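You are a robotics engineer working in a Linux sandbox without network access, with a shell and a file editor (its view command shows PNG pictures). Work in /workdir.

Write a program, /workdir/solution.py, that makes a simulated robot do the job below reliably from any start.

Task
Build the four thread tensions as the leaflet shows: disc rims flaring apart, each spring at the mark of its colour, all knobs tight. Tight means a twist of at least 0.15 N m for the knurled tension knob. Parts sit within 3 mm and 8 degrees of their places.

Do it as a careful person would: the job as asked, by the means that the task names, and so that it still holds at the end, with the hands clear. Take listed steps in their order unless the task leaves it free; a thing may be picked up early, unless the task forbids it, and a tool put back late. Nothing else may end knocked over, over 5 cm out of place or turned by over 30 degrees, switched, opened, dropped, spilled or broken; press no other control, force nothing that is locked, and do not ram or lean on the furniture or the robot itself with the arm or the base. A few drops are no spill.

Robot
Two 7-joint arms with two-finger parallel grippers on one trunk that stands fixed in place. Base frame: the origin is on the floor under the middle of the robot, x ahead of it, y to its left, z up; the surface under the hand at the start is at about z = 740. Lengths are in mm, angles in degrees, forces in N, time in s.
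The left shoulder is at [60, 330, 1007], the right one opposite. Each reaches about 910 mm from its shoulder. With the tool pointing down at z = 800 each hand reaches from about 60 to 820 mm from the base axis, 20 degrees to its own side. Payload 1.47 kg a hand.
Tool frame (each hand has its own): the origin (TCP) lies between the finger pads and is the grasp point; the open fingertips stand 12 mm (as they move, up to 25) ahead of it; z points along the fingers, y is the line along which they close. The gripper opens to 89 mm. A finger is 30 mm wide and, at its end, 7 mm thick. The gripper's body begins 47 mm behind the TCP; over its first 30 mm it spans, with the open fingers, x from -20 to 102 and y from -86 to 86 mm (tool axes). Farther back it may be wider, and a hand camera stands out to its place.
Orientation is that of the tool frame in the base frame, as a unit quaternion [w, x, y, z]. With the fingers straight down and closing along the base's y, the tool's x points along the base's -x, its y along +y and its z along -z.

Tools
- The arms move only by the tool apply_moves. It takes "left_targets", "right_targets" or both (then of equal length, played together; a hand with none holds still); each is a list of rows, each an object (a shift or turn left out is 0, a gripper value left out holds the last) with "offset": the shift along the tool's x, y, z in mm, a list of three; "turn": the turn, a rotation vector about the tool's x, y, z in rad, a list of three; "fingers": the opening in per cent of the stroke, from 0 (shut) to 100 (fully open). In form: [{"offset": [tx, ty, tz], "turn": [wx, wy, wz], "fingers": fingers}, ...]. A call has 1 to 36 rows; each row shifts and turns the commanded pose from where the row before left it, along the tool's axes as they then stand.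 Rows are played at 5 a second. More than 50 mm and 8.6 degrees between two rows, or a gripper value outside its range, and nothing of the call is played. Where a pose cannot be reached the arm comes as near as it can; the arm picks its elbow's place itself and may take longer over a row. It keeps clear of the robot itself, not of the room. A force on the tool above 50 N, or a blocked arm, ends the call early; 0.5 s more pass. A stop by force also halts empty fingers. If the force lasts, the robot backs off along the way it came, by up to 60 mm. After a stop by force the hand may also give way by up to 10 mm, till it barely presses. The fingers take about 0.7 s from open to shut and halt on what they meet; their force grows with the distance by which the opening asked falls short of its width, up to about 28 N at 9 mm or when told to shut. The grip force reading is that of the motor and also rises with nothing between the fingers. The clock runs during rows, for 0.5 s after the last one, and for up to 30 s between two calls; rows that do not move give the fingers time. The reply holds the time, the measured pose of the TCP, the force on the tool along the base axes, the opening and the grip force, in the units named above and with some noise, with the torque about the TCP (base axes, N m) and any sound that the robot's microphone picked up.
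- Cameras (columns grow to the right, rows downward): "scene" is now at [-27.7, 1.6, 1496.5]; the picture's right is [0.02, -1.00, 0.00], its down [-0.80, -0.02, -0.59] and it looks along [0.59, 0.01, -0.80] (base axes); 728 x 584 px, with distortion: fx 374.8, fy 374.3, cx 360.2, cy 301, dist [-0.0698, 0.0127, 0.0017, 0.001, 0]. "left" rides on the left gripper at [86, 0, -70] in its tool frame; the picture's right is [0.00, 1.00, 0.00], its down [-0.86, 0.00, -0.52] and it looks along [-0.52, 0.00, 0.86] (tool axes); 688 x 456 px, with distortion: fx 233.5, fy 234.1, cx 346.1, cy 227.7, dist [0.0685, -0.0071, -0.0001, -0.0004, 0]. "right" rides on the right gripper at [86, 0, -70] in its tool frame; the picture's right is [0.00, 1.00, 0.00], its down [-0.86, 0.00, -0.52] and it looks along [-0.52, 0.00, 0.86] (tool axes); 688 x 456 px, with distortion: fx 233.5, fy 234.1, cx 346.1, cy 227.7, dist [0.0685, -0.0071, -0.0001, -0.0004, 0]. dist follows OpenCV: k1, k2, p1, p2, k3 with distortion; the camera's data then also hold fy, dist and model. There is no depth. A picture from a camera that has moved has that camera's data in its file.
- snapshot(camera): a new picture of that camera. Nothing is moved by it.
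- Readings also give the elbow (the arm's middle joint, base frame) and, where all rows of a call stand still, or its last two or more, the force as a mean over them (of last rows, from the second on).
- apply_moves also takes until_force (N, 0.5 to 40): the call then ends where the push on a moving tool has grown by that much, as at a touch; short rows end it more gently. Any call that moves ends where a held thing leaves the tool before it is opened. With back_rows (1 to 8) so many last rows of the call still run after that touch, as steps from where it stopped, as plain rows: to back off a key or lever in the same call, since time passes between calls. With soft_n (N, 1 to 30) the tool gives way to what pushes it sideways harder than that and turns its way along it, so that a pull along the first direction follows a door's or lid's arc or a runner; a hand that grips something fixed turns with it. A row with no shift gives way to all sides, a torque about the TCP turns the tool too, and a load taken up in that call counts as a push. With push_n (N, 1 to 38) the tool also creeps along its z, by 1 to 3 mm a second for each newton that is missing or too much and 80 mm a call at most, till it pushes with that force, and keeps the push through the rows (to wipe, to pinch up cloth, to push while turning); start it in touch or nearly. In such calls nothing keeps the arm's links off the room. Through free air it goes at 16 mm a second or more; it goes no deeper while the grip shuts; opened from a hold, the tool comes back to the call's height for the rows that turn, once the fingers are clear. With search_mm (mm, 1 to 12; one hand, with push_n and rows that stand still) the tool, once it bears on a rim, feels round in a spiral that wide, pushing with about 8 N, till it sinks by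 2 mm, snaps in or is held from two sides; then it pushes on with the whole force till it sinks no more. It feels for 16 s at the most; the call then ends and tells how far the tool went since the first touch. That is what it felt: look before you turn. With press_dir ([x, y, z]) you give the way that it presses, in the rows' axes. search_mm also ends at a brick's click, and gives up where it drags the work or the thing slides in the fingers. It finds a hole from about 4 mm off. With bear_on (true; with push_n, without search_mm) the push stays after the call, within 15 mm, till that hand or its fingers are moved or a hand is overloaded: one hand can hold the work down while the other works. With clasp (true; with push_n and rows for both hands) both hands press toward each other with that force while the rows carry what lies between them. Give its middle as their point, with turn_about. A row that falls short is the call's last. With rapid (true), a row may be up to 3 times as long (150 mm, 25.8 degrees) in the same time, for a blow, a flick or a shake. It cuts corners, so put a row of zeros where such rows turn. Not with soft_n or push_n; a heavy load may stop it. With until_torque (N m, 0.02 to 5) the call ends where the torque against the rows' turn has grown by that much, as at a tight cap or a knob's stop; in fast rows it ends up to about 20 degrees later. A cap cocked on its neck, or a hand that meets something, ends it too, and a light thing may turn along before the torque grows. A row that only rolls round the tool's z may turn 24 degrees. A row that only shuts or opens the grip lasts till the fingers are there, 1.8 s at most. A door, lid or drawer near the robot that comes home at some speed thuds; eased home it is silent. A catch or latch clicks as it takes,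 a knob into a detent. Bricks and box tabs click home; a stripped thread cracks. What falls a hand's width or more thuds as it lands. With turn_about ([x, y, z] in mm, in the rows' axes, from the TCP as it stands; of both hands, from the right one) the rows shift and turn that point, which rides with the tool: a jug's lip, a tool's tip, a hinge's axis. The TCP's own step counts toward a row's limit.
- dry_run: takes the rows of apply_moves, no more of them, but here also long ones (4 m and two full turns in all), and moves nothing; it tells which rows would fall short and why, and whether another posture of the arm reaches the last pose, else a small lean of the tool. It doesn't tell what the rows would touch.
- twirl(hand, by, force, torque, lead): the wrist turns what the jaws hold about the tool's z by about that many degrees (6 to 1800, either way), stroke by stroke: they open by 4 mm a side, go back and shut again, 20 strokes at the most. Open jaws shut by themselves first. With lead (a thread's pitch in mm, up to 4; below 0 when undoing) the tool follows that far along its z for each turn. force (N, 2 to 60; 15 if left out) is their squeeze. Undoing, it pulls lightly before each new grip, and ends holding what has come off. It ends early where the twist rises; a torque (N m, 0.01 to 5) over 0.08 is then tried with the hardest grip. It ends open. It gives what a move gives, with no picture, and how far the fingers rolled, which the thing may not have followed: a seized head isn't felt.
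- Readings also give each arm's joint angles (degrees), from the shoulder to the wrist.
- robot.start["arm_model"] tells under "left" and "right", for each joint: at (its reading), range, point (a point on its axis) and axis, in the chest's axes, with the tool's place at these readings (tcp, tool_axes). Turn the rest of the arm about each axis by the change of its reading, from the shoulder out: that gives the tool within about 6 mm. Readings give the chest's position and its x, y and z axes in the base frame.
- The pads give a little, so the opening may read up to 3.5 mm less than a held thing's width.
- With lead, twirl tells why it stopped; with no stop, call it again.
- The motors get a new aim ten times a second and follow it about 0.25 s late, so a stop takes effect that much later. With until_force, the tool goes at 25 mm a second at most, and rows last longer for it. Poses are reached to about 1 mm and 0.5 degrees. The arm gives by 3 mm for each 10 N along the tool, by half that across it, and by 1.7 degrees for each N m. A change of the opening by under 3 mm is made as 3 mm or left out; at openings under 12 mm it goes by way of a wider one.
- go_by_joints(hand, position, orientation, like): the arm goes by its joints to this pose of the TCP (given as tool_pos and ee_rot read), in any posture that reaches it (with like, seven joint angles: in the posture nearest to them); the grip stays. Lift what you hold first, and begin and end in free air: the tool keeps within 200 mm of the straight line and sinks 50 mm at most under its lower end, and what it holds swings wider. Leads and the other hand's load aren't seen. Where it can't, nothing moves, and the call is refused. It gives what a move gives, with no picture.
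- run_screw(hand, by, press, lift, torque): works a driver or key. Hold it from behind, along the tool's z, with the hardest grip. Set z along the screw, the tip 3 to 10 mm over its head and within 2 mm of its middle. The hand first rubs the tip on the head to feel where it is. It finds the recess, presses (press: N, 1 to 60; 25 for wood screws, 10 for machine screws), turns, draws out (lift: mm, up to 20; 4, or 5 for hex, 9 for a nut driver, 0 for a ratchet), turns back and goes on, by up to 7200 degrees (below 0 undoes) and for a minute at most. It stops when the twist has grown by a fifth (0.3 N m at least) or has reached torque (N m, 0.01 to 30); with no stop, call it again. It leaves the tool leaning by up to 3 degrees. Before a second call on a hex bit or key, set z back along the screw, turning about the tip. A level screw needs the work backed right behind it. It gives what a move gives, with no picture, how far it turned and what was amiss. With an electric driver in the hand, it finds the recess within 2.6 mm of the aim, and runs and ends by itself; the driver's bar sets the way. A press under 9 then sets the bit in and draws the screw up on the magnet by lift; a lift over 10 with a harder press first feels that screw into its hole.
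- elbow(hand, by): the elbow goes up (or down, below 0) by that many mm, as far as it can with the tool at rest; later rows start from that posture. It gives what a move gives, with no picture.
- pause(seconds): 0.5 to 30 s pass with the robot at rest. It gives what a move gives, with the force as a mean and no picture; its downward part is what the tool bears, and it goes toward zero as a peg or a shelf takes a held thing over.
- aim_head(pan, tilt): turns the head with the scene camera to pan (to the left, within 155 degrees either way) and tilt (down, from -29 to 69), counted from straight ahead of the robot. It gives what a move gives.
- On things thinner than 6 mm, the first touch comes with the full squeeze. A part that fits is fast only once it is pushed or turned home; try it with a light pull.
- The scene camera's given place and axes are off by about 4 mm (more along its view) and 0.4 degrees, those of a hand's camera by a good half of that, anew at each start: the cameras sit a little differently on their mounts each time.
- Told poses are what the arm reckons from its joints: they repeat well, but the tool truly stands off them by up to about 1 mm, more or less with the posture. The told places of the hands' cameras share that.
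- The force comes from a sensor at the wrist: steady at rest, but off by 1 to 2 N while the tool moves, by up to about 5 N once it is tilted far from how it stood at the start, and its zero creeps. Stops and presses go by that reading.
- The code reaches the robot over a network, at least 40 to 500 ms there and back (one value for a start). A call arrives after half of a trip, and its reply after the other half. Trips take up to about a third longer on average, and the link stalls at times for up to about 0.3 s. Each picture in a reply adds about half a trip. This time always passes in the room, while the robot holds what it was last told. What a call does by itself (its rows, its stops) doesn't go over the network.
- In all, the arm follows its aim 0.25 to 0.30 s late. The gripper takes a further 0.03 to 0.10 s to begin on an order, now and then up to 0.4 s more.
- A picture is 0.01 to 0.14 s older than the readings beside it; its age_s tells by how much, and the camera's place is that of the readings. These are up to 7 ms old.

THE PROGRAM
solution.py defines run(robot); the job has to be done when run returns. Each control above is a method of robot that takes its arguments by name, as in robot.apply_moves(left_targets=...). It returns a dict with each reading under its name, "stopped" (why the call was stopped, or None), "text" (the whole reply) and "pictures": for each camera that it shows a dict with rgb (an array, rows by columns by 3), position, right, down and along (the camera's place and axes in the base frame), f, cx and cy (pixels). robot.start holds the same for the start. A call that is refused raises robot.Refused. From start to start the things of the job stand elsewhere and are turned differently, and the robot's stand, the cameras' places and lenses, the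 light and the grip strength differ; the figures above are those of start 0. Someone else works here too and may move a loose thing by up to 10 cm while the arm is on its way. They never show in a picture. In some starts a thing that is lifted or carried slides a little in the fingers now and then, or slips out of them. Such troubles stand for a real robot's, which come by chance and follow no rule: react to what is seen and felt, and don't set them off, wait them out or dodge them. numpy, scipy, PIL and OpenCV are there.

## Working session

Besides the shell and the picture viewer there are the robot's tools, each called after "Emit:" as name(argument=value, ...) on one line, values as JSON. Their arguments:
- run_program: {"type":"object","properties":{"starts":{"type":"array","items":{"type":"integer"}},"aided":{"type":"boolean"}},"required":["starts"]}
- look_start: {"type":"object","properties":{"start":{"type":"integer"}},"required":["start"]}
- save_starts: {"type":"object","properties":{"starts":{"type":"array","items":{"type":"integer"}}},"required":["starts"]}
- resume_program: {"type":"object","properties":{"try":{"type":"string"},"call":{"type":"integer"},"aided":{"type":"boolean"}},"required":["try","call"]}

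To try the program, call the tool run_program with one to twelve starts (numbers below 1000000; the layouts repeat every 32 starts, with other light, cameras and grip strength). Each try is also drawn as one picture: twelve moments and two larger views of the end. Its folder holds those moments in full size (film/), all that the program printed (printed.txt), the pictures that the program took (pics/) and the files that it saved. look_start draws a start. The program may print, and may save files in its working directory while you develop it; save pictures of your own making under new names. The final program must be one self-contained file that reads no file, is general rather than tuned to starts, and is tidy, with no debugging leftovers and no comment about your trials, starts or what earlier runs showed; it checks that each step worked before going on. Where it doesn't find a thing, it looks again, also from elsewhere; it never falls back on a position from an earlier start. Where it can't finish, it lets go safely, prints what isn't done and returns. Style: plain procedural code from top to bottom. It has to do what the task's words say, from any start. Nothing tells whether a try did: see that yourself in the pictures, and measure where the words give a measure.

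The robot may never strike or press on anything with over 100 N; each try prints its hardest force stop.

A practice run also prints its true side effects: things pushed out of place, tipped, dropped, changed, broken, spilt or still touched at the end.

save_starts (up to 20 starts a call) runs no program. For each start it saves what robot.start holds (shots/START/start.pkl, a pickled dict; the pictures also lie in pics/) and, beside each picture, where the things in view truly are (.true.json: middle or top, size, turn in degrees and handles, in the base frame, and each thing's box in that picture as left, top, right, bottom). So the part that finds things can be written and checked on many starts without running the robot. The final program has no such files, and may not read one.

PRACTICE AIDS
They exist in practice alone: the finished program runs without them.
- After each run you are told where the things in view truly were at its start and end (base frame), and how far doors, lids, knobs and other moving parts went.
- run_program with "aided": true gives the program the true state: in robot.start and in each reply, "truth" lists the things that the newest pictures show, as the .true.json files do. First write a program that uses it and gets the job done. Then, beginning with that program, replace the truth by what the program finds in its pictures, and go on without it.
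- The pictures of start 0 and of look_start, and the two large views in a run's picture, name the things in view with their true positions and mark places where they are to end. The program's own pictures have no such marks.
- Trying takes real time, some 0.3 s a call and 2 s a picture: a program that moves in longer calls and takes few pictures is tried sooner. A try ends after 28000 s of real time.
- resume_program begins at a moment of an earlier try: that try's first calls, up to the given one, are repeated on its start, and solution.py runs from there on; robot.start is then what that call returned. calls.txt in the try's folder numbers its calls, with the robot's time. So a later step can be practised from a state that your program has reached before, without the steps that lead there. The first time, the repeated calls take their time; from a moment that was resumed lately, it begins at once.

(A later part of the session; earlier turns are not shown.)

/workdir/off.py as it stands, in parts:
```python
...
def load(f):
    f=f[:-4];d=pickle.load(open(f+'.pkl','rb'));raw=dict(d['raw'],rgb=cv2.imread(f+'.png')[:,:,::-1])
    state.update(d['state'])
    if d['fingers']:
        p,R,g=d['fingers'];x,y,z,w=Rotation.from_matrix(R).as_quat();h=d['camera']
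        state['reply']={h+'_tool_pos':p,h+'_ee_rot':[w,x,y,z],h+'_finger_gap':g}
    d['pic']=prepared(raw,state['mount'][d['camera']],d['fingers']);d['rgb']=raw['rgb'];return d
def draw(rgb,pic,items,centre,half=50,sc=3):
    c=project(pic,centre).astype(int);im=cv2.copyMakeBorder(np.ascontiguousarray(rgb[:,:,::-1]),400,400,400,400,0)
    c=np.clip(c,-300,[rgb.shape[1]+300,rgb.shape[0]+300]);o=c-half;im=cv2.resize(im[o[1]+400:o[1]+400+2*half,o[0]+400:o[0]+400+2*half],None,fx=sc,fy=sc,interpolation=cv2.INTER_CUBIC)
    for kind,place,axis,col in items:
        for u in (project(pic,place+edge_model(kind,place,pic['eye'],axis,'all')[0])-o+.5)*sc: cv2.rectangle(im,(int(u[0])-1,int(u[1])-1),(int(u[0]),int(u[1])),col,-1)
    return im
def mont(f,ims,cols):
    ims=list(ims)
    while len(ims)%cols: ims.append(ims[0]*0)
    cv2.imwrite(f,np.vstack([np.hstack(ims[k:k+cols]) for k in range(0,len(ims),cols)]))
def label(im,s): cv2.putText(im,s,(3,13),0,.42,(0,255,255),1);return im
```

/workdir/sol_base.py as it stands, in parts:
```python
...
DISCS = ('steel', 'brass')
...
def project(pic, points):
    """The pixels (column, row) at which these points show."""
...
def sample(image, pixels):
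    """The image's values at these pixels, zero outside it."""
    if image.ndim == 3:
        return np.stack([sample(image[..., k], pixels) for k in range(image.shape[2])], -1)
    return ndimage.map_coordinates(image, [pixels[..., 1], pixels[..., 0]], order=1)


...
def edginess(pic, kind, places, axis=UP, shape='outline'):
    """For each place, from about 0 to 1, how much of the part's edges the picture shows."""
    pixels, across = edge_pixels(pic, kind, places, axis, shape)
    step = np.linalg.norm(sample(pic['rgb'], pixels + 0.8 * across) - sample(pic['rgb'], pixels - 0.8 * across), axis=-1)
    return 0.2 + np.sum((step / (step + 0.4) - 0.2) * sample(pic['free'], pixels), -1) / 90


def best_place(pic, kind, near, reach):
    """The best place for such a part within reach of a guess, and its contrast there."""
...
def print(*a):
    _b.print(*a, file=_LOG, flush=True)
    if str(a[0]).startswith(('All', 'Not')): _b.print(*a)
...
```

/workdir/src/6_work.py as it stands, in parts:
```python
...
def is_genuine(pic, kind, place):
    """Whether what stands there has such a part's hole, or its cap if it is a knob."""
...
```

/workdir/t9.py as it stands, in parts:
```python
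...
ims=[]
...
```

View /workdir/start0/pics/000_scene.png

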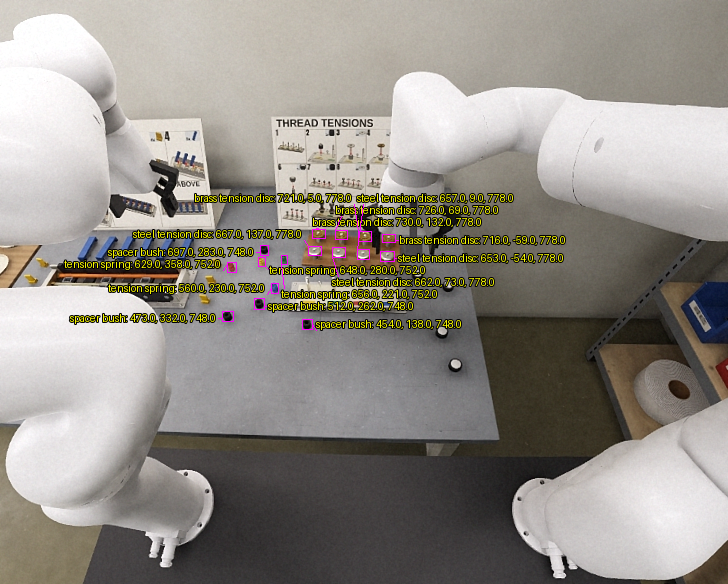

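```bash
cd /workdir && sed -n 1,40p runs/015_start24/log.txt | cut -c1-420 | grep -v "refit\|hold p"; ls runs/015_start24/*survey*.png | head -5; sed -n 55,84p runs/015_start15/log.txt | cut -c1-330 | grep -v "refit\|hold p"; cat t9.py; cat > crop2.py <<'E'
import cv2,sys,numpy as np
# crop2 out sc file:x0,y0,x1,y1 ...
out=sys.argv[1];sc=float(sys.argv[2]);ims=[]
for a in sys.argv[3:]:
    f,_,b=a.partition(':');im=cv2.imread(f)
    if b: x0,y0,x1,y1=map(int,b.split(','));im=im[y0:y1,x0:x1]
    ims.append(cv2.resize(im,None,fx=sc,fy=sc,interpolation=cv2.INTER_CUBIC))
w=max(i.shape[1] for i in ims)
cv2.imwrite(out,np.vstack([cv2.copyMakeBorder(i,0,0,0,w-i.shape[1],0) for i in ims]))
E
python3 crop2.py v/a.png 3 runs/015_start24/p018_survey_scene.png:170,160,520,330 runs/015_start24/p063_survey_scene.png:170,160,520,330; python3 crop2.py v/b.png 1.5 runs/015_start15/p043*.png
```

```text
[41] cal left [-0.09, -0.77, -7.42, 0.06, 0.07, -0.16] [558.88, -4.68, 757.82, -0.2]
[76] cal right [0.9, -0.23, 1.08, 0.1, 0.0, 0.01] [560.55, -5.85, 757.95, -0.08]
[82] survey [5.8, -5.8, 4.5] knob(391,-135)0.73 knob(549,-178)0.70 knob(678,-269)0.68 knob(623,-158)0.66 brass(768,-8)0.84 brass(768,-72)0.82 brass(769,54)0.82 brass(768,-136)0.80 steel(708,56)0.90 steel(708,-72)0.87 steel(708,-8)0.87 steel(706,-135)0.82 yellow(625,348)0.89 yellow(686,349)0.89 yellow(618,224)0.87 yellow(566,348)0.84 green(640,286)0.82 red(727,321)0.90 blue(710,453)0.60 blue(787,292)0.55 blue(711,514)
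[82] == choose bush 0 ([535.0, 196.0, 740.0], 'left', 'tilt', 24, 'cost', 1.5, 'yaws', [-16.0, -40.0], 'lift', 0.0, 0)
  close p019_close_look_bush True [536.7, 198.1, 740.0] ('err', [-1.3, 0.1], 'tilt', 0)
  take True (20.1, [-7.8, -0.0, 30.6], [16.0, -2.0, -0.0, 142.0, 0.0, 16.0, -0.0])
  thread True [589.3, 88.1, 804.9] [0.1, 0.6, 0.0]
    stop apply_moves 4 stopped in row 4 (left hand): the force  [585.0, 90.8, 828.6] [-0.1, 0.6, 0.4]
  seated p021_is_seated_bush True ([590.0, 88.0, 766.0], 0)
[120] == choose steel 0 ([708.5, 55.5, 776.0], 'left', 'tilt', 24, 'cost', 2.2, 'yaws', [-23.0, -25.0], 'lift', 0.0, 0)
  close p022_close_look_steel True [711.2, 53.9, 776.0] ('err', [-0.8, -1.1], 'tilt', 0)
  take True (33.7, [-0.8, -0.5, 15.4], [16.0, 34.0, 8.0, 91.0, -8.0, 31.0, 5.0])
    stop apply_moves 2.5 stopped in row 9 (left hand): the force  [585.2, 89.0, 831.0] [-0.2, 1.2, 1.4]
    stop apply_moves 2.5 stopped in row 4 (left hand): the force  [585.0, 89.2, 830.6] [-0.8, 1.1, 0.2]
  thread True [588.2, 87.1, 805.7] [-0.3, 0.7, -0.1]
    stop apply_moves 4 stopped in row 4 (left hand): the force  [584.5, 89.3, 812.4] [-0.3, 0.6, 0.6]
  seated p025_is_seated_steel True ([590.0, 88.0, 776.0], 0)
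[177] == choose brass 0 ([769.0, 54.5, 776.0], 'left', 'tilt', 34, 'cost', 3.3, 'yaws', [-21.0, -10.0], 'lift', 15.6, 0)
  close p026_close_look_brass False [769.0, 54.5, 776.0] ('err', [-7.0, 0.5], 'tilt', 0)
  take False None
[186] == choose brass 0 ([768.5, -8.5, 776.0], 'left', 'tilt', 34, 'cost', 3.3, 'yaws', [-26.0, -10.0], 'lift', 15.6, 0)
  close p027_close_look_brass False [768.5, -8.5, 776.0] ('err', [-6.5, 1.5], 'tilt', 0)
  take False None
[192] == choose brass 0 ([768.5, -135.5, 776.0], 'right', 'tilt', 34, 'cost', 3.5, 'yaws', [15.0, 8.0], 'lift', 15.6, 0)
  close p028_close_look_brass True [773.7, -139.1, 776.0] ('err', [0.7, -1.1], 'tilt', 0)
  close p029_close_look_brass True [773.7, -139.2, 776.0] ('err', [0.7, -1.2], 'tilt', 0)
  take True (33.7, [-1.0, -0.6, 14.9], [-5.0, 40.0, 24.0, 91.0, -34.0, 21.0, 23.0])
    stop apply_moves 2.5 stopped in row 11 (right hand): the forc [583.3, 86.8, 829.3] [0.2, -0.3, 0.5]
  thread True [591.3, 87.4, 806.7] [0.3, 0.0, 0.5]
  seated p031_is_seated_brass True ([590.0, 89.0, 780.0], 0)
[246] == choose yellow 0 ([625.0, 348.0, 740.0], 'left', 'tilt', 24, 'cost', 0.1, 'yaws', [2.0, -10.0], 'lift', 0.0, 0)
  close p032_close_look_yellow False [625.0, 348.0, 740.0] ('err', [-18.0, 60.0], 'tilt', 0)
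runs/015_start24/p018_survey_scene.png
runs/015_start24/p039_survey_scene.png
runs/015_start24/p063_survey_scene.png
runs/015_start24/p064_survey_scene.png
runs/015_start24/p065_survey_scene.png
    twirl 1.0 2 [540.5, 87.7, 834.6] [-0.8, -0.2, -0.3] ['stopped: the twist at the wrist rose to the torque asked for']
  knob height 804.25 1.5746405
  screwed True
[501] == choose bush 1 ([378.5, 61.0, 740.0], 'right', 'tilt', 24, 'cost', 2.2, 'yaws', [51.0, 7.0], 'lift', 9.6, 1)
  close p037_close_look_bush True [379.7, 61.9, 740.0] ('err', [0.7, 0.9], 'tilt', 0)
  take True (20.0, [-7.9, 0.5, 30.8], [48.0, 0.0, 3.0, 140.0, 0.0, 16.0, -0.0])
  thread True [540.4, 26.7, 806.1] [-0.2, 0.1, -0.2]
  seated p039_is_seated_bush True ([539.0, 26.0, 766.0], 0)
[550] == choose bush 2 ([418.0, 213.5, 740.0], 'right', 'tilt', 24, 'cost', 3.1, 'yaws', [57.0, 62.0], 'lift', 17.6, 2)
  close p040_close_look_bush True [419.7, 214.5, 740.0] ('err', [-0.3, 1.5], 'tilt', 0)
  take True (19.5, [-8.9, 0.2, 30.9], [54.0, 24.0, 3.0, 107.0, -2.0, 24.0, 1.0])
  thread True [539.6, -34.9, 805.1] [-0.4, 0.0, -0.1]
  seated p042_is_seated_bush True ([540.0, -36.0, 766.0], 0)
[595] == choose bush 3 ([825.0, 264.5, 740.0], 'left', 'tilt', 34, 'cost', 4.5, 'yaws', [-5.0, -27.0], 'lift', 15.2, 3)
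  close p043_close_look_bush False [825.0, 264.5, 740.0] ('err', [-3.0, -0.5], 'tilt', 0)
  take False None
[611] == choose bush 3 ([620.0, 518.5, 740.0], 'left', 'tilt', 44, 'cost', 7.6, 'yaws', [4.0, -12.0], 'lift', 0.0, 3)
  close p044_close_look_bush False [620.0, 518.5, 740.0] ('err', [-208.0, 253.5], 'tilt', 0)
  take False None
[621] == choose bush 3 ([525.0, 447.5, 740.0], 'left', 'tilt', 24, 'cost', 11.7, 'yaws', [14.0, -27.0], 'lift', 13.2, 3)
  close p045_close_look_bush False [525.0, 447.5, 740.0] ('err', [-303.0, 182.5], 'tilt', 0)
  take False None
[629] == choose bush 3 None
[636] survey [-5.9, 4.5, -3.6] knob(474,-275)0.70 knob(531,-196)0.65 knob(536,-264)0.63 brass(714,-64)0.81 brass(719,0)0.77 brass(722,65)0.77 steel(653,-58)0.88 steel(658,6)0.88 steel(662,70)0.84 yellow(518,350)0.80 green(497,202)0.76 red(697,200)0.76 blue(659,192)0.64 blue(663,454)0.53 blue(661,516)0.49 blue(721,452)0.45 bush(6
[636] == choose bush 3 None
exec(open('off.py').read())
ims=[]
for f in sys.argv[1:]:
    d=load(f);state['working']=set();state['parts']=[];state['pins']=[]
    look=lambda c:d['pic']
    survey();pic=remounted(d['pic'],state['mount']['scene'])
    pts=grid(ROOM,TABLE,CELL);px=project(pic,pts).astype(np.float32)
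    im=cv2.remap(np.ascontiguousarray(d['rgb'][:,:,::-1]),px[...,0],px[...,1],1)
    g=state['ground'];e=(g!=cv2.erode(g,np.ones((3,3))))&(cv2.erode(g,np.ones((3,3)))<TABLE+12);im[e]=(255,0,255)
    c=state['clutter'];im[c!=cv2.erode(c,np.ones((3,3)))]=(0,0,255)
    im=np.ascontiguousarray(im[::-1,::-1])
    for p in state['parts']:
        r,c=cells(p['place']);r,c=im.shape[0]-1-int(r),im.shape[1]-1-int(c);cv2.circle(im,(c,r),7,(0,255,0),1);cv2.putText(im,p['kind'][:3]+f"{p['score']*10:.0f}",(c-12,r-9),0,.3,(0,255,255),1)
    from collections import Counter
    print(f,dict(Counter(p['kind'] for p in state['parts'])))
    ims.append(im[70:450,60:600])
mont('v/m1.png',ims,3)
```

View /workdir/v/a.png

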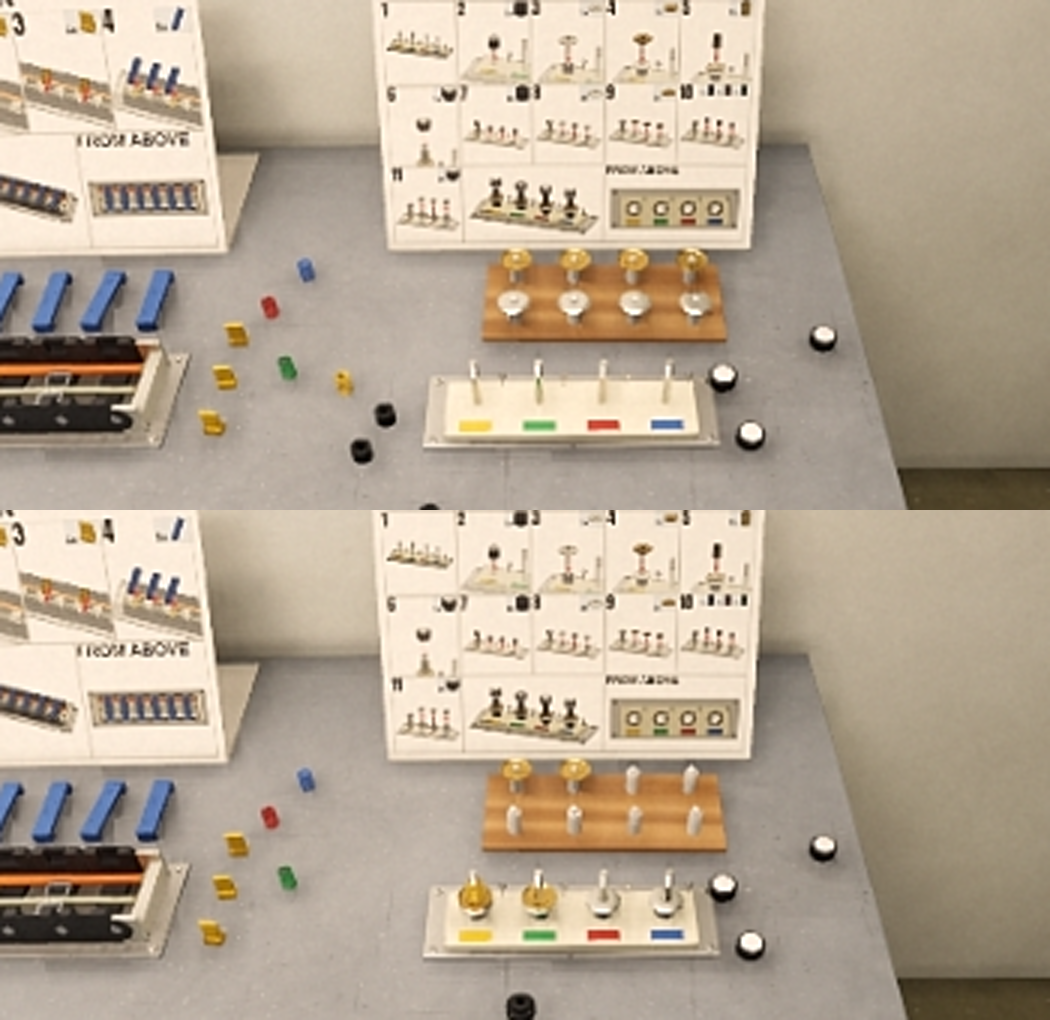

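View /workdir/v/b.png

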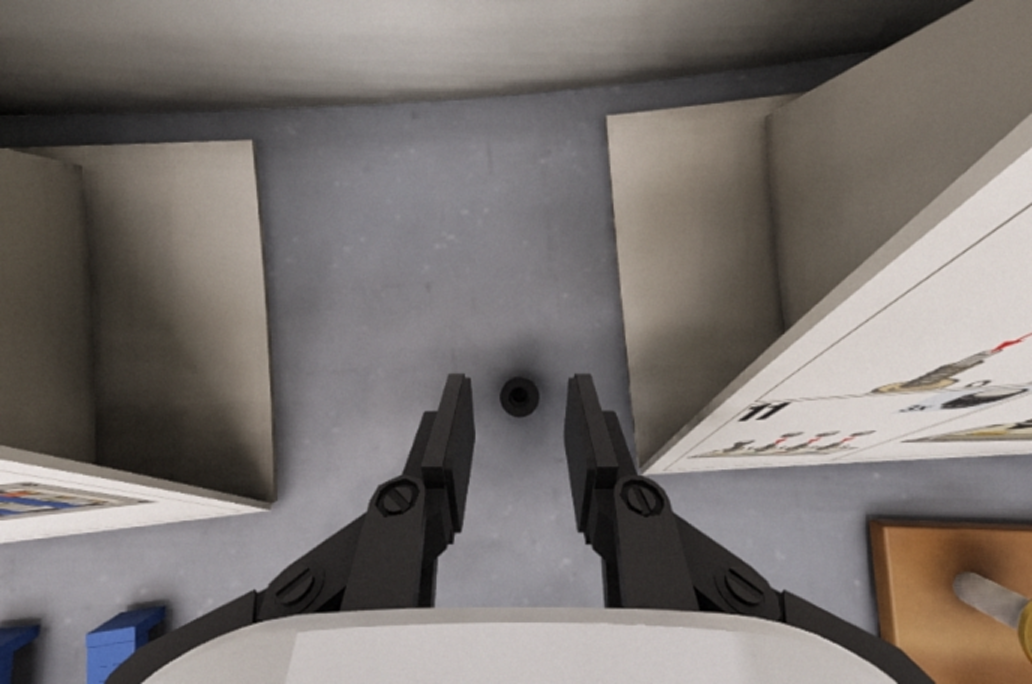

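```bash
cd /workdir && python3 crop2.py v/a.png 1.3 runs/015_start24/p026*.png runs/015_start24/p027*.png; cat > t13.py <<'E'
exec(open('off.py').read())
for f in sys.argv[1:]:
    d=load(f);part=d['loc']['part'];pic=d['pic'];k=part['kind']
    p,s=best_place(pic,k,part['place'],9);print(f,p,s,edginess(pic,k,p,shape='all'),edginess(pic,k,p),is_genuine(pic,k,p), sample(pic['value'],project(pic,p+np.array([[r,0,0] for r in (0,8,12,15,20,30,50)]))).round(2))
E
python3 t13.py runs/015_start24/p02[6-8]*.png runs/015_start15/p043*.png
```

```text
runs/015_start24/p026_close_look_brass.png [776.  54. 776.] 0.52765244 0.39351848 0.33025312 True [1.18 1.41 1.29 1.09 0.79 0.86 1.13]
runs/015_start24/p027_close_look_brass.png [775.  -10.5 776. ] 0.54424036 0.4306066 0.35682613 True [1.13 1.34 1.34 1.07 0.73 0.8  0.9 ]
runs/015_start24/p028_close_look_brass.png [ 773.5 -139.   776. ] 0.70850885 0.6091585 0.5051663 True [1.15 1.25 1.37 0.68 0.67 0.65 0.59]
runs/015_start15/p043_close_look_bush.png [828. 265. 740.] 0.4394155 0.48141122 0.44225731 True [0.04 0.18 0.43 0.55 0.66 0.86 1.01]
```

View /workdir/v/a.png

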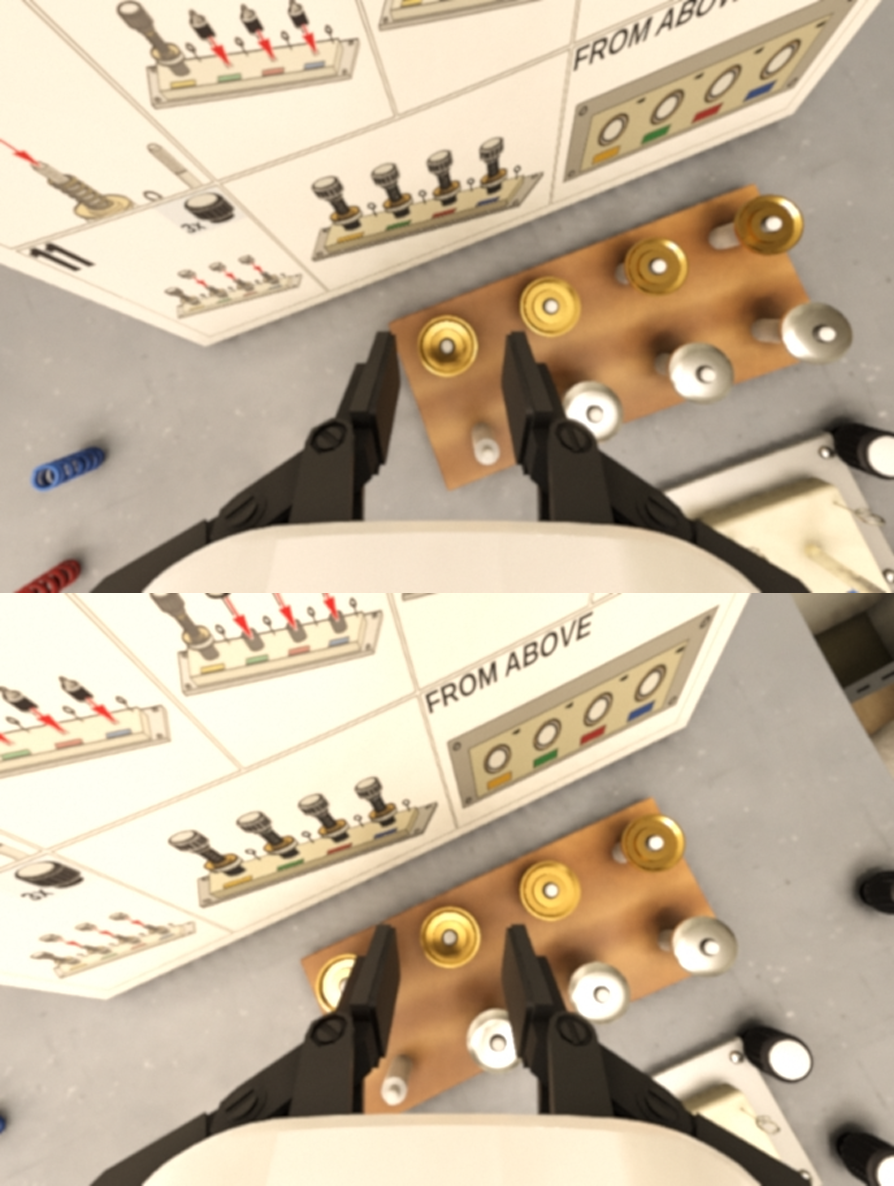

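```bash
cd /workdir && grep -h DROP runs/014_start*/log.txt | cut -c1-230; ls runs/014_start0 | grep add_layer | head -8; python3 - <<'E'
import pickle,glob,numpy as np
for f in sorted(glob.glob('runs/014_start0/*add_layer*.pkl'))[:3]:
    d=pickle.load(open(f,'rb'));print(f,np.round(d['raw']['position']),np.round(d['raw']['along'],2),d['fingers'][2]);print(d['truth'][:2])
E
```

```text
DROP p020_add_layer_bush bush 0.15 [674.0, 259.0, 859.0] ([667.0, 251.0, 748.0], 'd', 11.0, 'tilt', 0)
DROP p024_add_layer_steel steel 0 [663.0, 72.0, 816.0] ([662.0, 74.0, 778.0], 'd', 3.0, 'tilt', 0)
DROP p028_add_layer_brass brass 0 [731.0, 130.0, 820.0] ([739.0, 172.0, 749.0], 'd', 42.0, 'tilt', 154)
DROP p034_add_layer_yellow yellow 0.89 [543.0, 153.0, 858.0] ([552.0, 215.0, 752.0], 'd', 63.0, 'tilt', 0)
DROP p038_add_layer_knob knob 0.23 [396.0, -121.0, 828.0] None
DROP p042_add_layer_bush bush 0 [454.0, 136.0, 820.0] ([474.0, 152.0, 750.0], 'd', 26.0, 'tilt', 90)
DROP p046_add_layer_bush bush 0.72 [533.0, 82.0, 858.0] ([316.0, 103.0, 750.0], 'd', 218.0, 'tilt', 90)
DROP p050_add_layer_bush bush 0 [473.0, 332.0, 796.0] ([475.0, 329.0, 748.0], 'd', 4.0, 'tilt', 0)
DROP p054_add_layer_steel steel 0 [653.0, -56.0, 841.0] ([653.0, -55.0, 778.0], 'd', 1.0, 'tilt', 0)
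DROP p058_add_layer_steel steel 0 [658.0, 8.0, 813.0] ([657.0, 9.0, 778.0], 'd', 1.0, 'tilt', 0)
DROP p062_add_layer_steel steel 0 [667.0, 136.0, 837.0] ([667.0, 137.0, 778.0], 'd', 1.0, 'tilt', 0)
DROP p066_add_layer_brass brass 0.85 [567.0, 55.0, 876.0] ([567.0, 55.0, 760.0], 'd', 0.0, 'tilt', 0)
DROP p070_add_layer_brass brass 0 [722.0, 5.0, 811.0] ([721.0, 5.0, 778.0], 'd', 1.0, 'tilt', 0)
DROP p074_add_layer_brass brass 0.59 [616.0, -2.0, 875.0] ([590.0, 10.0, 747.0], 'd', 29.0, 'tilt', 163)
DROP p079_add_layer_green green 0.83 [560.0, 99.0, 857.0] ([560.0, 102.0, 770.0], 'd', 3.0, 'tilt', 0)
DROP p083_add_layer_red red 0.19 [612.0, 291.0, 858.0] ([706.0, 218.0, 752.0], 'd', 119.0, 'tilt', 180)
DROP p092_add_layer_knob knob 0.55 [493.0, -41.0, 859.0] None
DROP p096_add_layer_knob knob 0 [573.0, -208.0, 828.0] None
DROP p101_add_layer_knob knob 0.49 [575.0, -92.0, 860.0] None
DROP p020_add_layer_bush bush 0.65 [630.0, 142.0, 859.0] ([513.0, 343.0, 748.0], 'd', 232.0, 'tilt', 0)
DROP p024_add_layer_steel steel 0.68 [624.0, 83.0, 876.0] ([655.0, 94.0, 742.0], 'd', 33.0, 'tilt', 180)
DROP p028_add_layer_brass brass 0.07 [750.0, 66.0, 876.0] ([725.0, 84.0, 752.0], 'd', 31.0, 'tilt', 180)
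DROP p032_add_layer_yellow yellow 0.05 [783.0, 231.0, 859.0] ([783.0, 228.0, 752.0], 'd', 3.0, 'tilt', 0)
DROP p037_add_layer_knob knob 0 [494.0, -136.0, 798.0] None
DROP p041_add_layer_bush bush 0.43 [512.0, 27.0, 859.0] ([498.0, 7.0, 748.0], 'd', 25.0, 'tilt', 0)
DROP p045_add_layer_bush bush 0.59 [661.0, 47.0, 859.0] ([711.0, 37.0, 760.0], 'd', 50.0, 'tilt', 90)
DROP p049_add_layer_bush bush 0 [516.0, 35.0, 798.0] ([519.0, 48.0, 748.0], 'd', 14.0, 'tilt', 0)
DROP p053_add_layer_steel steel 0 [685.0, -120.0, 859.0] ([683.0, -122.0, 778.0], 'd', 2.0, 'tilt', 0)
DROP p057_add_layer_steel steel 0 [689.0, -57.0, 826.0] ([688.0, -58.0, 778.0], 'd', 1.0, 'tilt', 0)
DROP p061_add_layer_steel steel 0.73 [618.0, -70.0, 875.0] ([644.0, -69.0, 746.0], 'd', 26.0, 'tilt', 14)
DROP p065_add_layer_brass brass 0.51 [668.0, -49.0, 876.0] ([639.0, -33.0, 747.0], 'd', 33.0, 'tilt', 25)
DROP p069_add_layer_brass brass 0.55 [663.0, -47.0, 876.0] ([614.0, -79.0, 760.0], 'd', 59.0, 'tilt', 180)
DROP p073_add_layer_brass brass 0.71 [638.0, -69.0, 877.0] ([643.0, -80.0, 754.0], 'd', 12.0, 'tilt', 7)
DROP p077_add_layer_green green 0.06 [547.0, 172.0, 859.0] ([505.0, 81.0, 748.0], 'd', 100.0, 'tilt', 90)
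DROP p081_add_layer_red red 0.56 [606.0, 72.0, 857.0] ([734.0, 220.0, 747.0], 'd', 196.0, 'tilt', 90)
DROP p091_add_layer_knob knob 0.76 [571.0, -36.0, 858.0] None
DROP p096_add_layer_knob knob 0.14 [514.0, -36.0, 858.0] None
DROP p101_add_layer_knob knob 0 [559.0, -202.0, 859.0] None
DROP p020_add_layer_bush bush 0 [442.0, -127.0, 819.0] ([436.0, -130.0, 748.0], 'd', 7.0, 'tilt', 0)
DROP p024_add_layer_steel steel 0.6 [577.0, -10.0, 876.0] ([679.0, -10.0, 742.0], 'd', 102.0, 'tilt', 0)
DROP p028_add_layer_brass brass 0.57 [607.0, -14.0, 875.0] ([588.0, 0.0, 747.0], 'd', 23.0, 'tilt', 161)
DROP p032_add_layer_yellow yellow 0.64 [595.0, 55.0, 858.0] ([658.0, -19.0, 747.0], 'd', 97.0, 'tilt', 90)
DROP p037_add_layer_knob knob 0 [303.0, -221.0, 808.0] None
DROP p041_add_layer_bush bush 0 [648.0, 189.0, 852.0] ([668.0, 277.0, 748.0], 'd', 90.0, 'tilt', 0)
DROP p045_add_layer_bush bush 0 [573.0, 259.0, 850.0] ([573.0, 261.0, 750.0], 'd', 2.0, 'tilt', 90)
DROP p049_add_layer_bush bush 0 [338.0, 14.0, 806.0] ([333.0, 11.0, 748.0], 'd', 6.0, 'tilt', 0)
DROP p053_add_layer_steel steel 0.69 [568.0, -61.0, 876.0] ([590.0, -62.0, 747.0], 'd', 22.0, 'tilt', 17)
DROP p057_add_layer_steel steel 0 [629.0, -274.0, 869.0] ([630.0, -275.0, 778.0], 'd', 1.0, 'tilt', 0)
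DROP p061_add_layer_steel steel 0 [630.0, -209.0, 839.0] ([630.0, -210.0, 778.0], 'd', 1.0, 'tilt', 0)
DROP p065_add_layer_brass brass 0.14 [673.0, -240.0, 875.0] ([673.0, -241.0, 752.0], 'd', 1.0, 'tilt', 0)
DROP p069_add_layer_brass brass 0 [696.0, -211.0, 831.0] ([695.0, -212.0, 778.0], 'd', 2.0, 'tilt', 0)
DROP p073_add_layer_brass brass 0.45 [625.0, -147.0, 875.0] ([601.0, -152.0, 749.0], 'd', 25.0, 'tilt', 35)
DROP p077_add_layer_green green 0.7 [569.0, 19.0, 859.0] ([652.0, 38.0, 748.0], 'd', 85.0, 'tilt', 90)
DROP p082_add_layer_red red 0.76 [585.0, 12.0, 859.0] ([667.0, 152.0, 748.0], 'd', 163.0, 'tilt', 90)
DROP p087_add_layer_blue blue 0 [590.0, 220.0, 792.0] ([611.0, 322.0, 748.0], 'd', 105.0, 'tilt', 90)
DROP p092_add_layer_knob knob 0.76 [494.0, -40.0, 860.0] None
DROP p097_add_layer_knob knob 0.13 [462.0, -211.0, 859.0] None
DROP p102_add_layer_knob knob 0 [546.0, -249.0, 823.0] None
DROP p022_add_layer_bush bush 0.52 [560.0, 141.0, 859.0] ([523.0, 65.0, 750.0], 'd', 84.0, 'tilt', 90)
DROP p026_add_layer_steel steel 0.88 [603.0, 23.0, 875.0] ([642.0, 46.0, 746.0], 'd', 46.0, 'tilt', 160)
DROP p030_add_layer_brass brass 0 [750.0, 40.0, 857.0] ([750.0, 40.0, 778.0], 'd', 1.0, 'tilt', 0)
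DROP p037_add_layer_yellow yellow 0 [740.0, 107.0, 837.0] ([802.0, 155.0, 752.0], 'd', 78.0, 'tilt', 180)
DROP p041_add_layer_knob knob 0 [409.0, -204.0, 813.0] None
DROP p045_add_layer_bush bush 0.5 [579.0, 60.0, 859.0] ([574.0, 48.0, 766.0], 'd', 13.0, 'tilt', 180)
DROP p049_add_layer_bush bush 0 [707.0, 193.0, 829.0] ([709.0, 247.0, 748.0], 'd', 55.0, 'tilt', 180)
DROP p053_add_layer_bush bush 0.19 [528.0, -149.0, 859.0] ([528.0, -150.0, 748.0], 'd', 1.0, 'tilt', 0)
DROP p057_add_layer_steel steel 0.48 [641.0, -25.0, 875.0] ([654.0, -26.0, 748.0], 'd', 13.0, 'tilt', 23)
DROP p061_add_layer_steel steel 0 [693.0, -155.0, 827.0] ([692.0, -155.0, 778.0], 'd', 1.0, 'tilt', 0)
DROP p065_add_layer_steel steel 0 [686.0, 38.0, 821.0] ([681.0, 2.0, 752.0], 'd', 37.0, 'tilt', 180)
DROP p069_add_layer_brass brass 0 [753.0, -24.0, 869.0] ([752.0, -24.0, 778.0], 'd', 1.0, 'tilt', 0)
DROP p073_add_layer_brass brass 0.24 [716.0, -136.0, 876.0] ([713.0, -138.0, 752.0], 'd', 4.0, 'tilt', 0)
DROP p077_add_layer_brass brass 0 [756.0, -89.0, 808.0] ([754.0, -88.0, 778.0], 'd', 2.0, 'tilt', 0)
DROP p081_add_layer_green green 0.73 [616.0, 11.0, 858.0] ([616.0, 11.0, 770.0], 'd', 0.0, 'tilt', 0)
DROP p085_add_layer_red red 0 [745.0, 163.0, 827.0] ([734.0, 81.0, 753.0], 'd', 83.0, 'tilt', 126)
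DROP p089_add_layer_blue blue 0 [620.0, 160.0, 821.0] ([650.0, 251.0, 748.0], 'd', 96.0, 'tilt', 90)
DROP p093_add_layer_knob knob 0.29 [606.0, -205.0, 860.0] None
DROP p097_add_layer_knob knob 0 [491.0, -197.0, 811.0] None
DROP p102_add_layer_knob knob 0 [674.0, -255.0, 818.0] None
p020_add_layer_bush.pkl
p020_add_layer_bush.png
p021_add_layer_bush.pkl
p021_add_layer_bush.png
p022_add_layer_bush.pkl
p022_add_layer_bush.png
p024_add_layer_steel.pkl
p024_add_layer_steel.png
runs/014_start0/p020_add_layer_bush.pkl [696. 257. 992.] [-0.36  0.04 -0.93] 88.8
[{'name': 'spacer bush', 'centre': [667.0, 251.0, 748.0], 'size': [20.0, 20.0, 16.0], 'yaw': 59.0, 'tilt': 0, 'foot_top_z': [740.0, 756.0]}, {'name': 'steel tension disc', 'centre': [667.0, 137.0, 778.0], 'size': [34.0, 34.0, 4.0], 'yaw': -94.0, 'tilt': 0, 'foot_top_z': [776.0, 780.0]}]
runs/014_start0/p021_add_layer_bush.pkl [662. 322. 985.] [-0.09 -0.48 -0.87] 88.8
[{'name': 'spacer bush', 'centre': [667.0, 251.0, 748.0], 'size': [20.0, 20.0, 16.0], 'yaw': 59.0, 'tilt': 0, 'foot_top_z': [740.0, 756.0]}, {'name': 'steel tension disc', 'centre': [667.0, 137.0, 778.0], 'size': [34.0, 34.0, 4.0], 'yaw': -94.0, 'tilt': 0, 'foot_top_z': [776.0, 780.0]}]
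runs/014_start0/p022_add_layer_bush.pkl [646. 200. 984.] [ 0.03  0.49 -0.87] 88.8
[{'name': 'spacer bush', 'centre': [667.0, 251.0, 748.0], 'size': [20.0, 20.0, 16.0], 'yaw': 59.0, 'tilt': 0, 'foot_top_z': [740.0, 756.0]}, {'name': 'steel tension disc', 'centre': [667.0, 137.0, 778.0], 'size': [34.0, 34.0, 4.0], 'yaw': -94.0, 'tilt': 0, 'foot_top_z': [776.0, 780.0]}]
```

```bash
cd /workdir && cat > drops.py <<'E'
import re
def drops():
    out=[]
    for r in sorted(glob.glob('/workdir/runs/014_start*')):
        for l in open(r+'/log.txt'):
            m=re.match(r'DROP p(\d+)_add_layer_(\w+) \w+ \S+ (\[.*?\]) (.*)',l)
            if m:
                n=int(m[1]);t=eval(m[4])
                fs=[f for k in range(n-2,n+3) for f in glob.glob(f'{r}/p{k:03d}_add_layer_{m[2]}.png')]
                out.append(dict(kind=m[2],files=fs,at=np.array(eval(m[3])),true=None if t is None else np.array(t[0]),tilt=t and t[4]))
    return out
E
cat > t14.py <<'E'
exec(open('off.py').read());exec(open('drops.py').read())
ims=[]
for q in drops():
    if q['kind'] in DISCS and q['true'][2]<770:
        for f in q['files'][:3]:
            d=load(f);ims.append(label(draw(d['rgb'],d['pic'],[],q['true'],half=32,sc=3),f"{q['kind']} {q['tilt']} {q['true'][2]:.0f}"))
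print(len(ims));mont('v/a.png',ims,9)
E
python3 t14.py
```

```text
54
```

View /workdir/v/a.png

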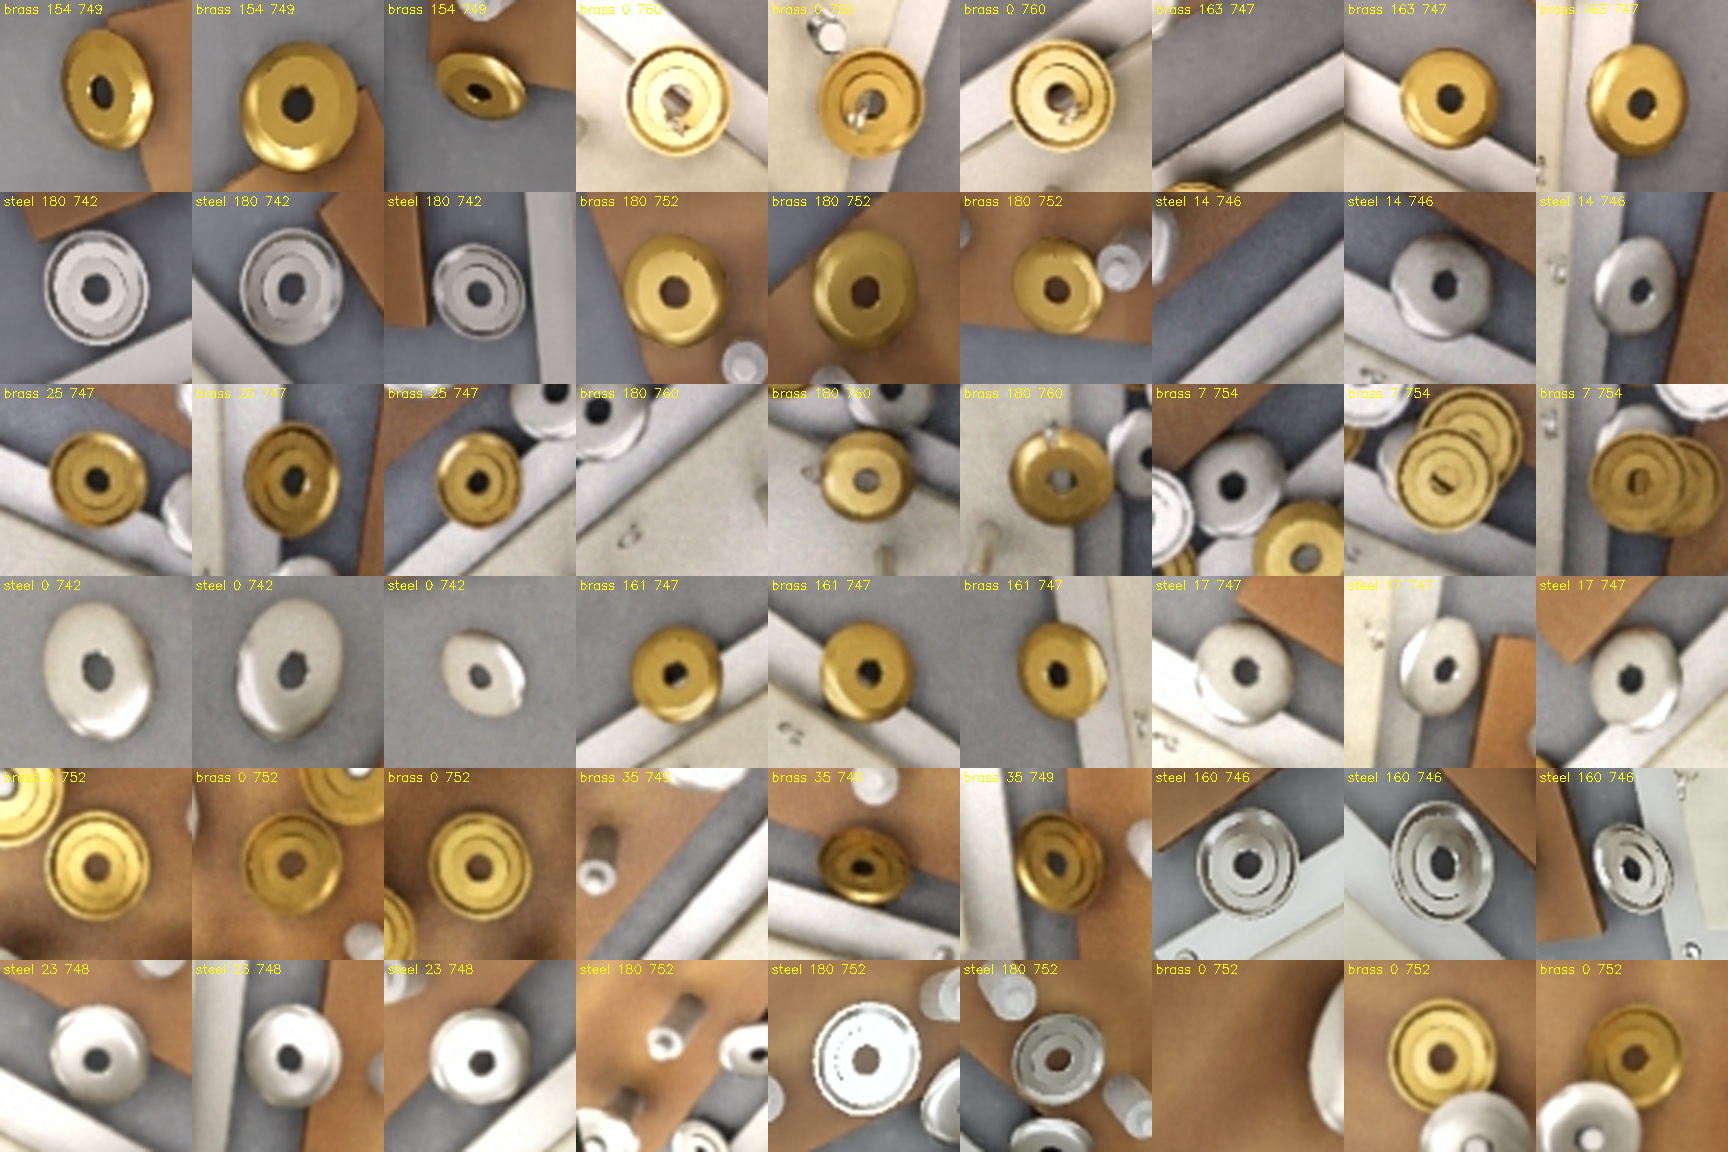

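```bash
cd /workdir && cat > t14.py <<'E'
exec(open('off.py').read());exec(open('drops.py').read())
ims=[]
for q in drops():
    if q['kind'] not in DISCS and q['true'] is not None and (q['tilt'] not in (0,180) or q['true'][2]>753):
        for f in q['files'][-3:]:
            d=load(f);ims.append(label(draw(d['rgb'],d['pic'],[],q['true'],half=32,sc=3),f"{q['kind']} {q['tilt']} {q['true'][2]:.0f}"))
print(len(ims));mont('v/a.png',ims,9)
ims=[]
for q in drops():
    if q['kind']=='knob':
        d=load(q['files'][-1]);ims.append(label(cv2.resize(np.ascontiguousarray(d['rgb'][:340,:,::-1]),None,fx=.66,fy=.66,interpolation=cv2.INTER_AREA),q['files'][-1][-32:]+str(len(q['files']))))
mont('v/b.png',ims,4)
E
python3 t14.py
```

```text
48
```

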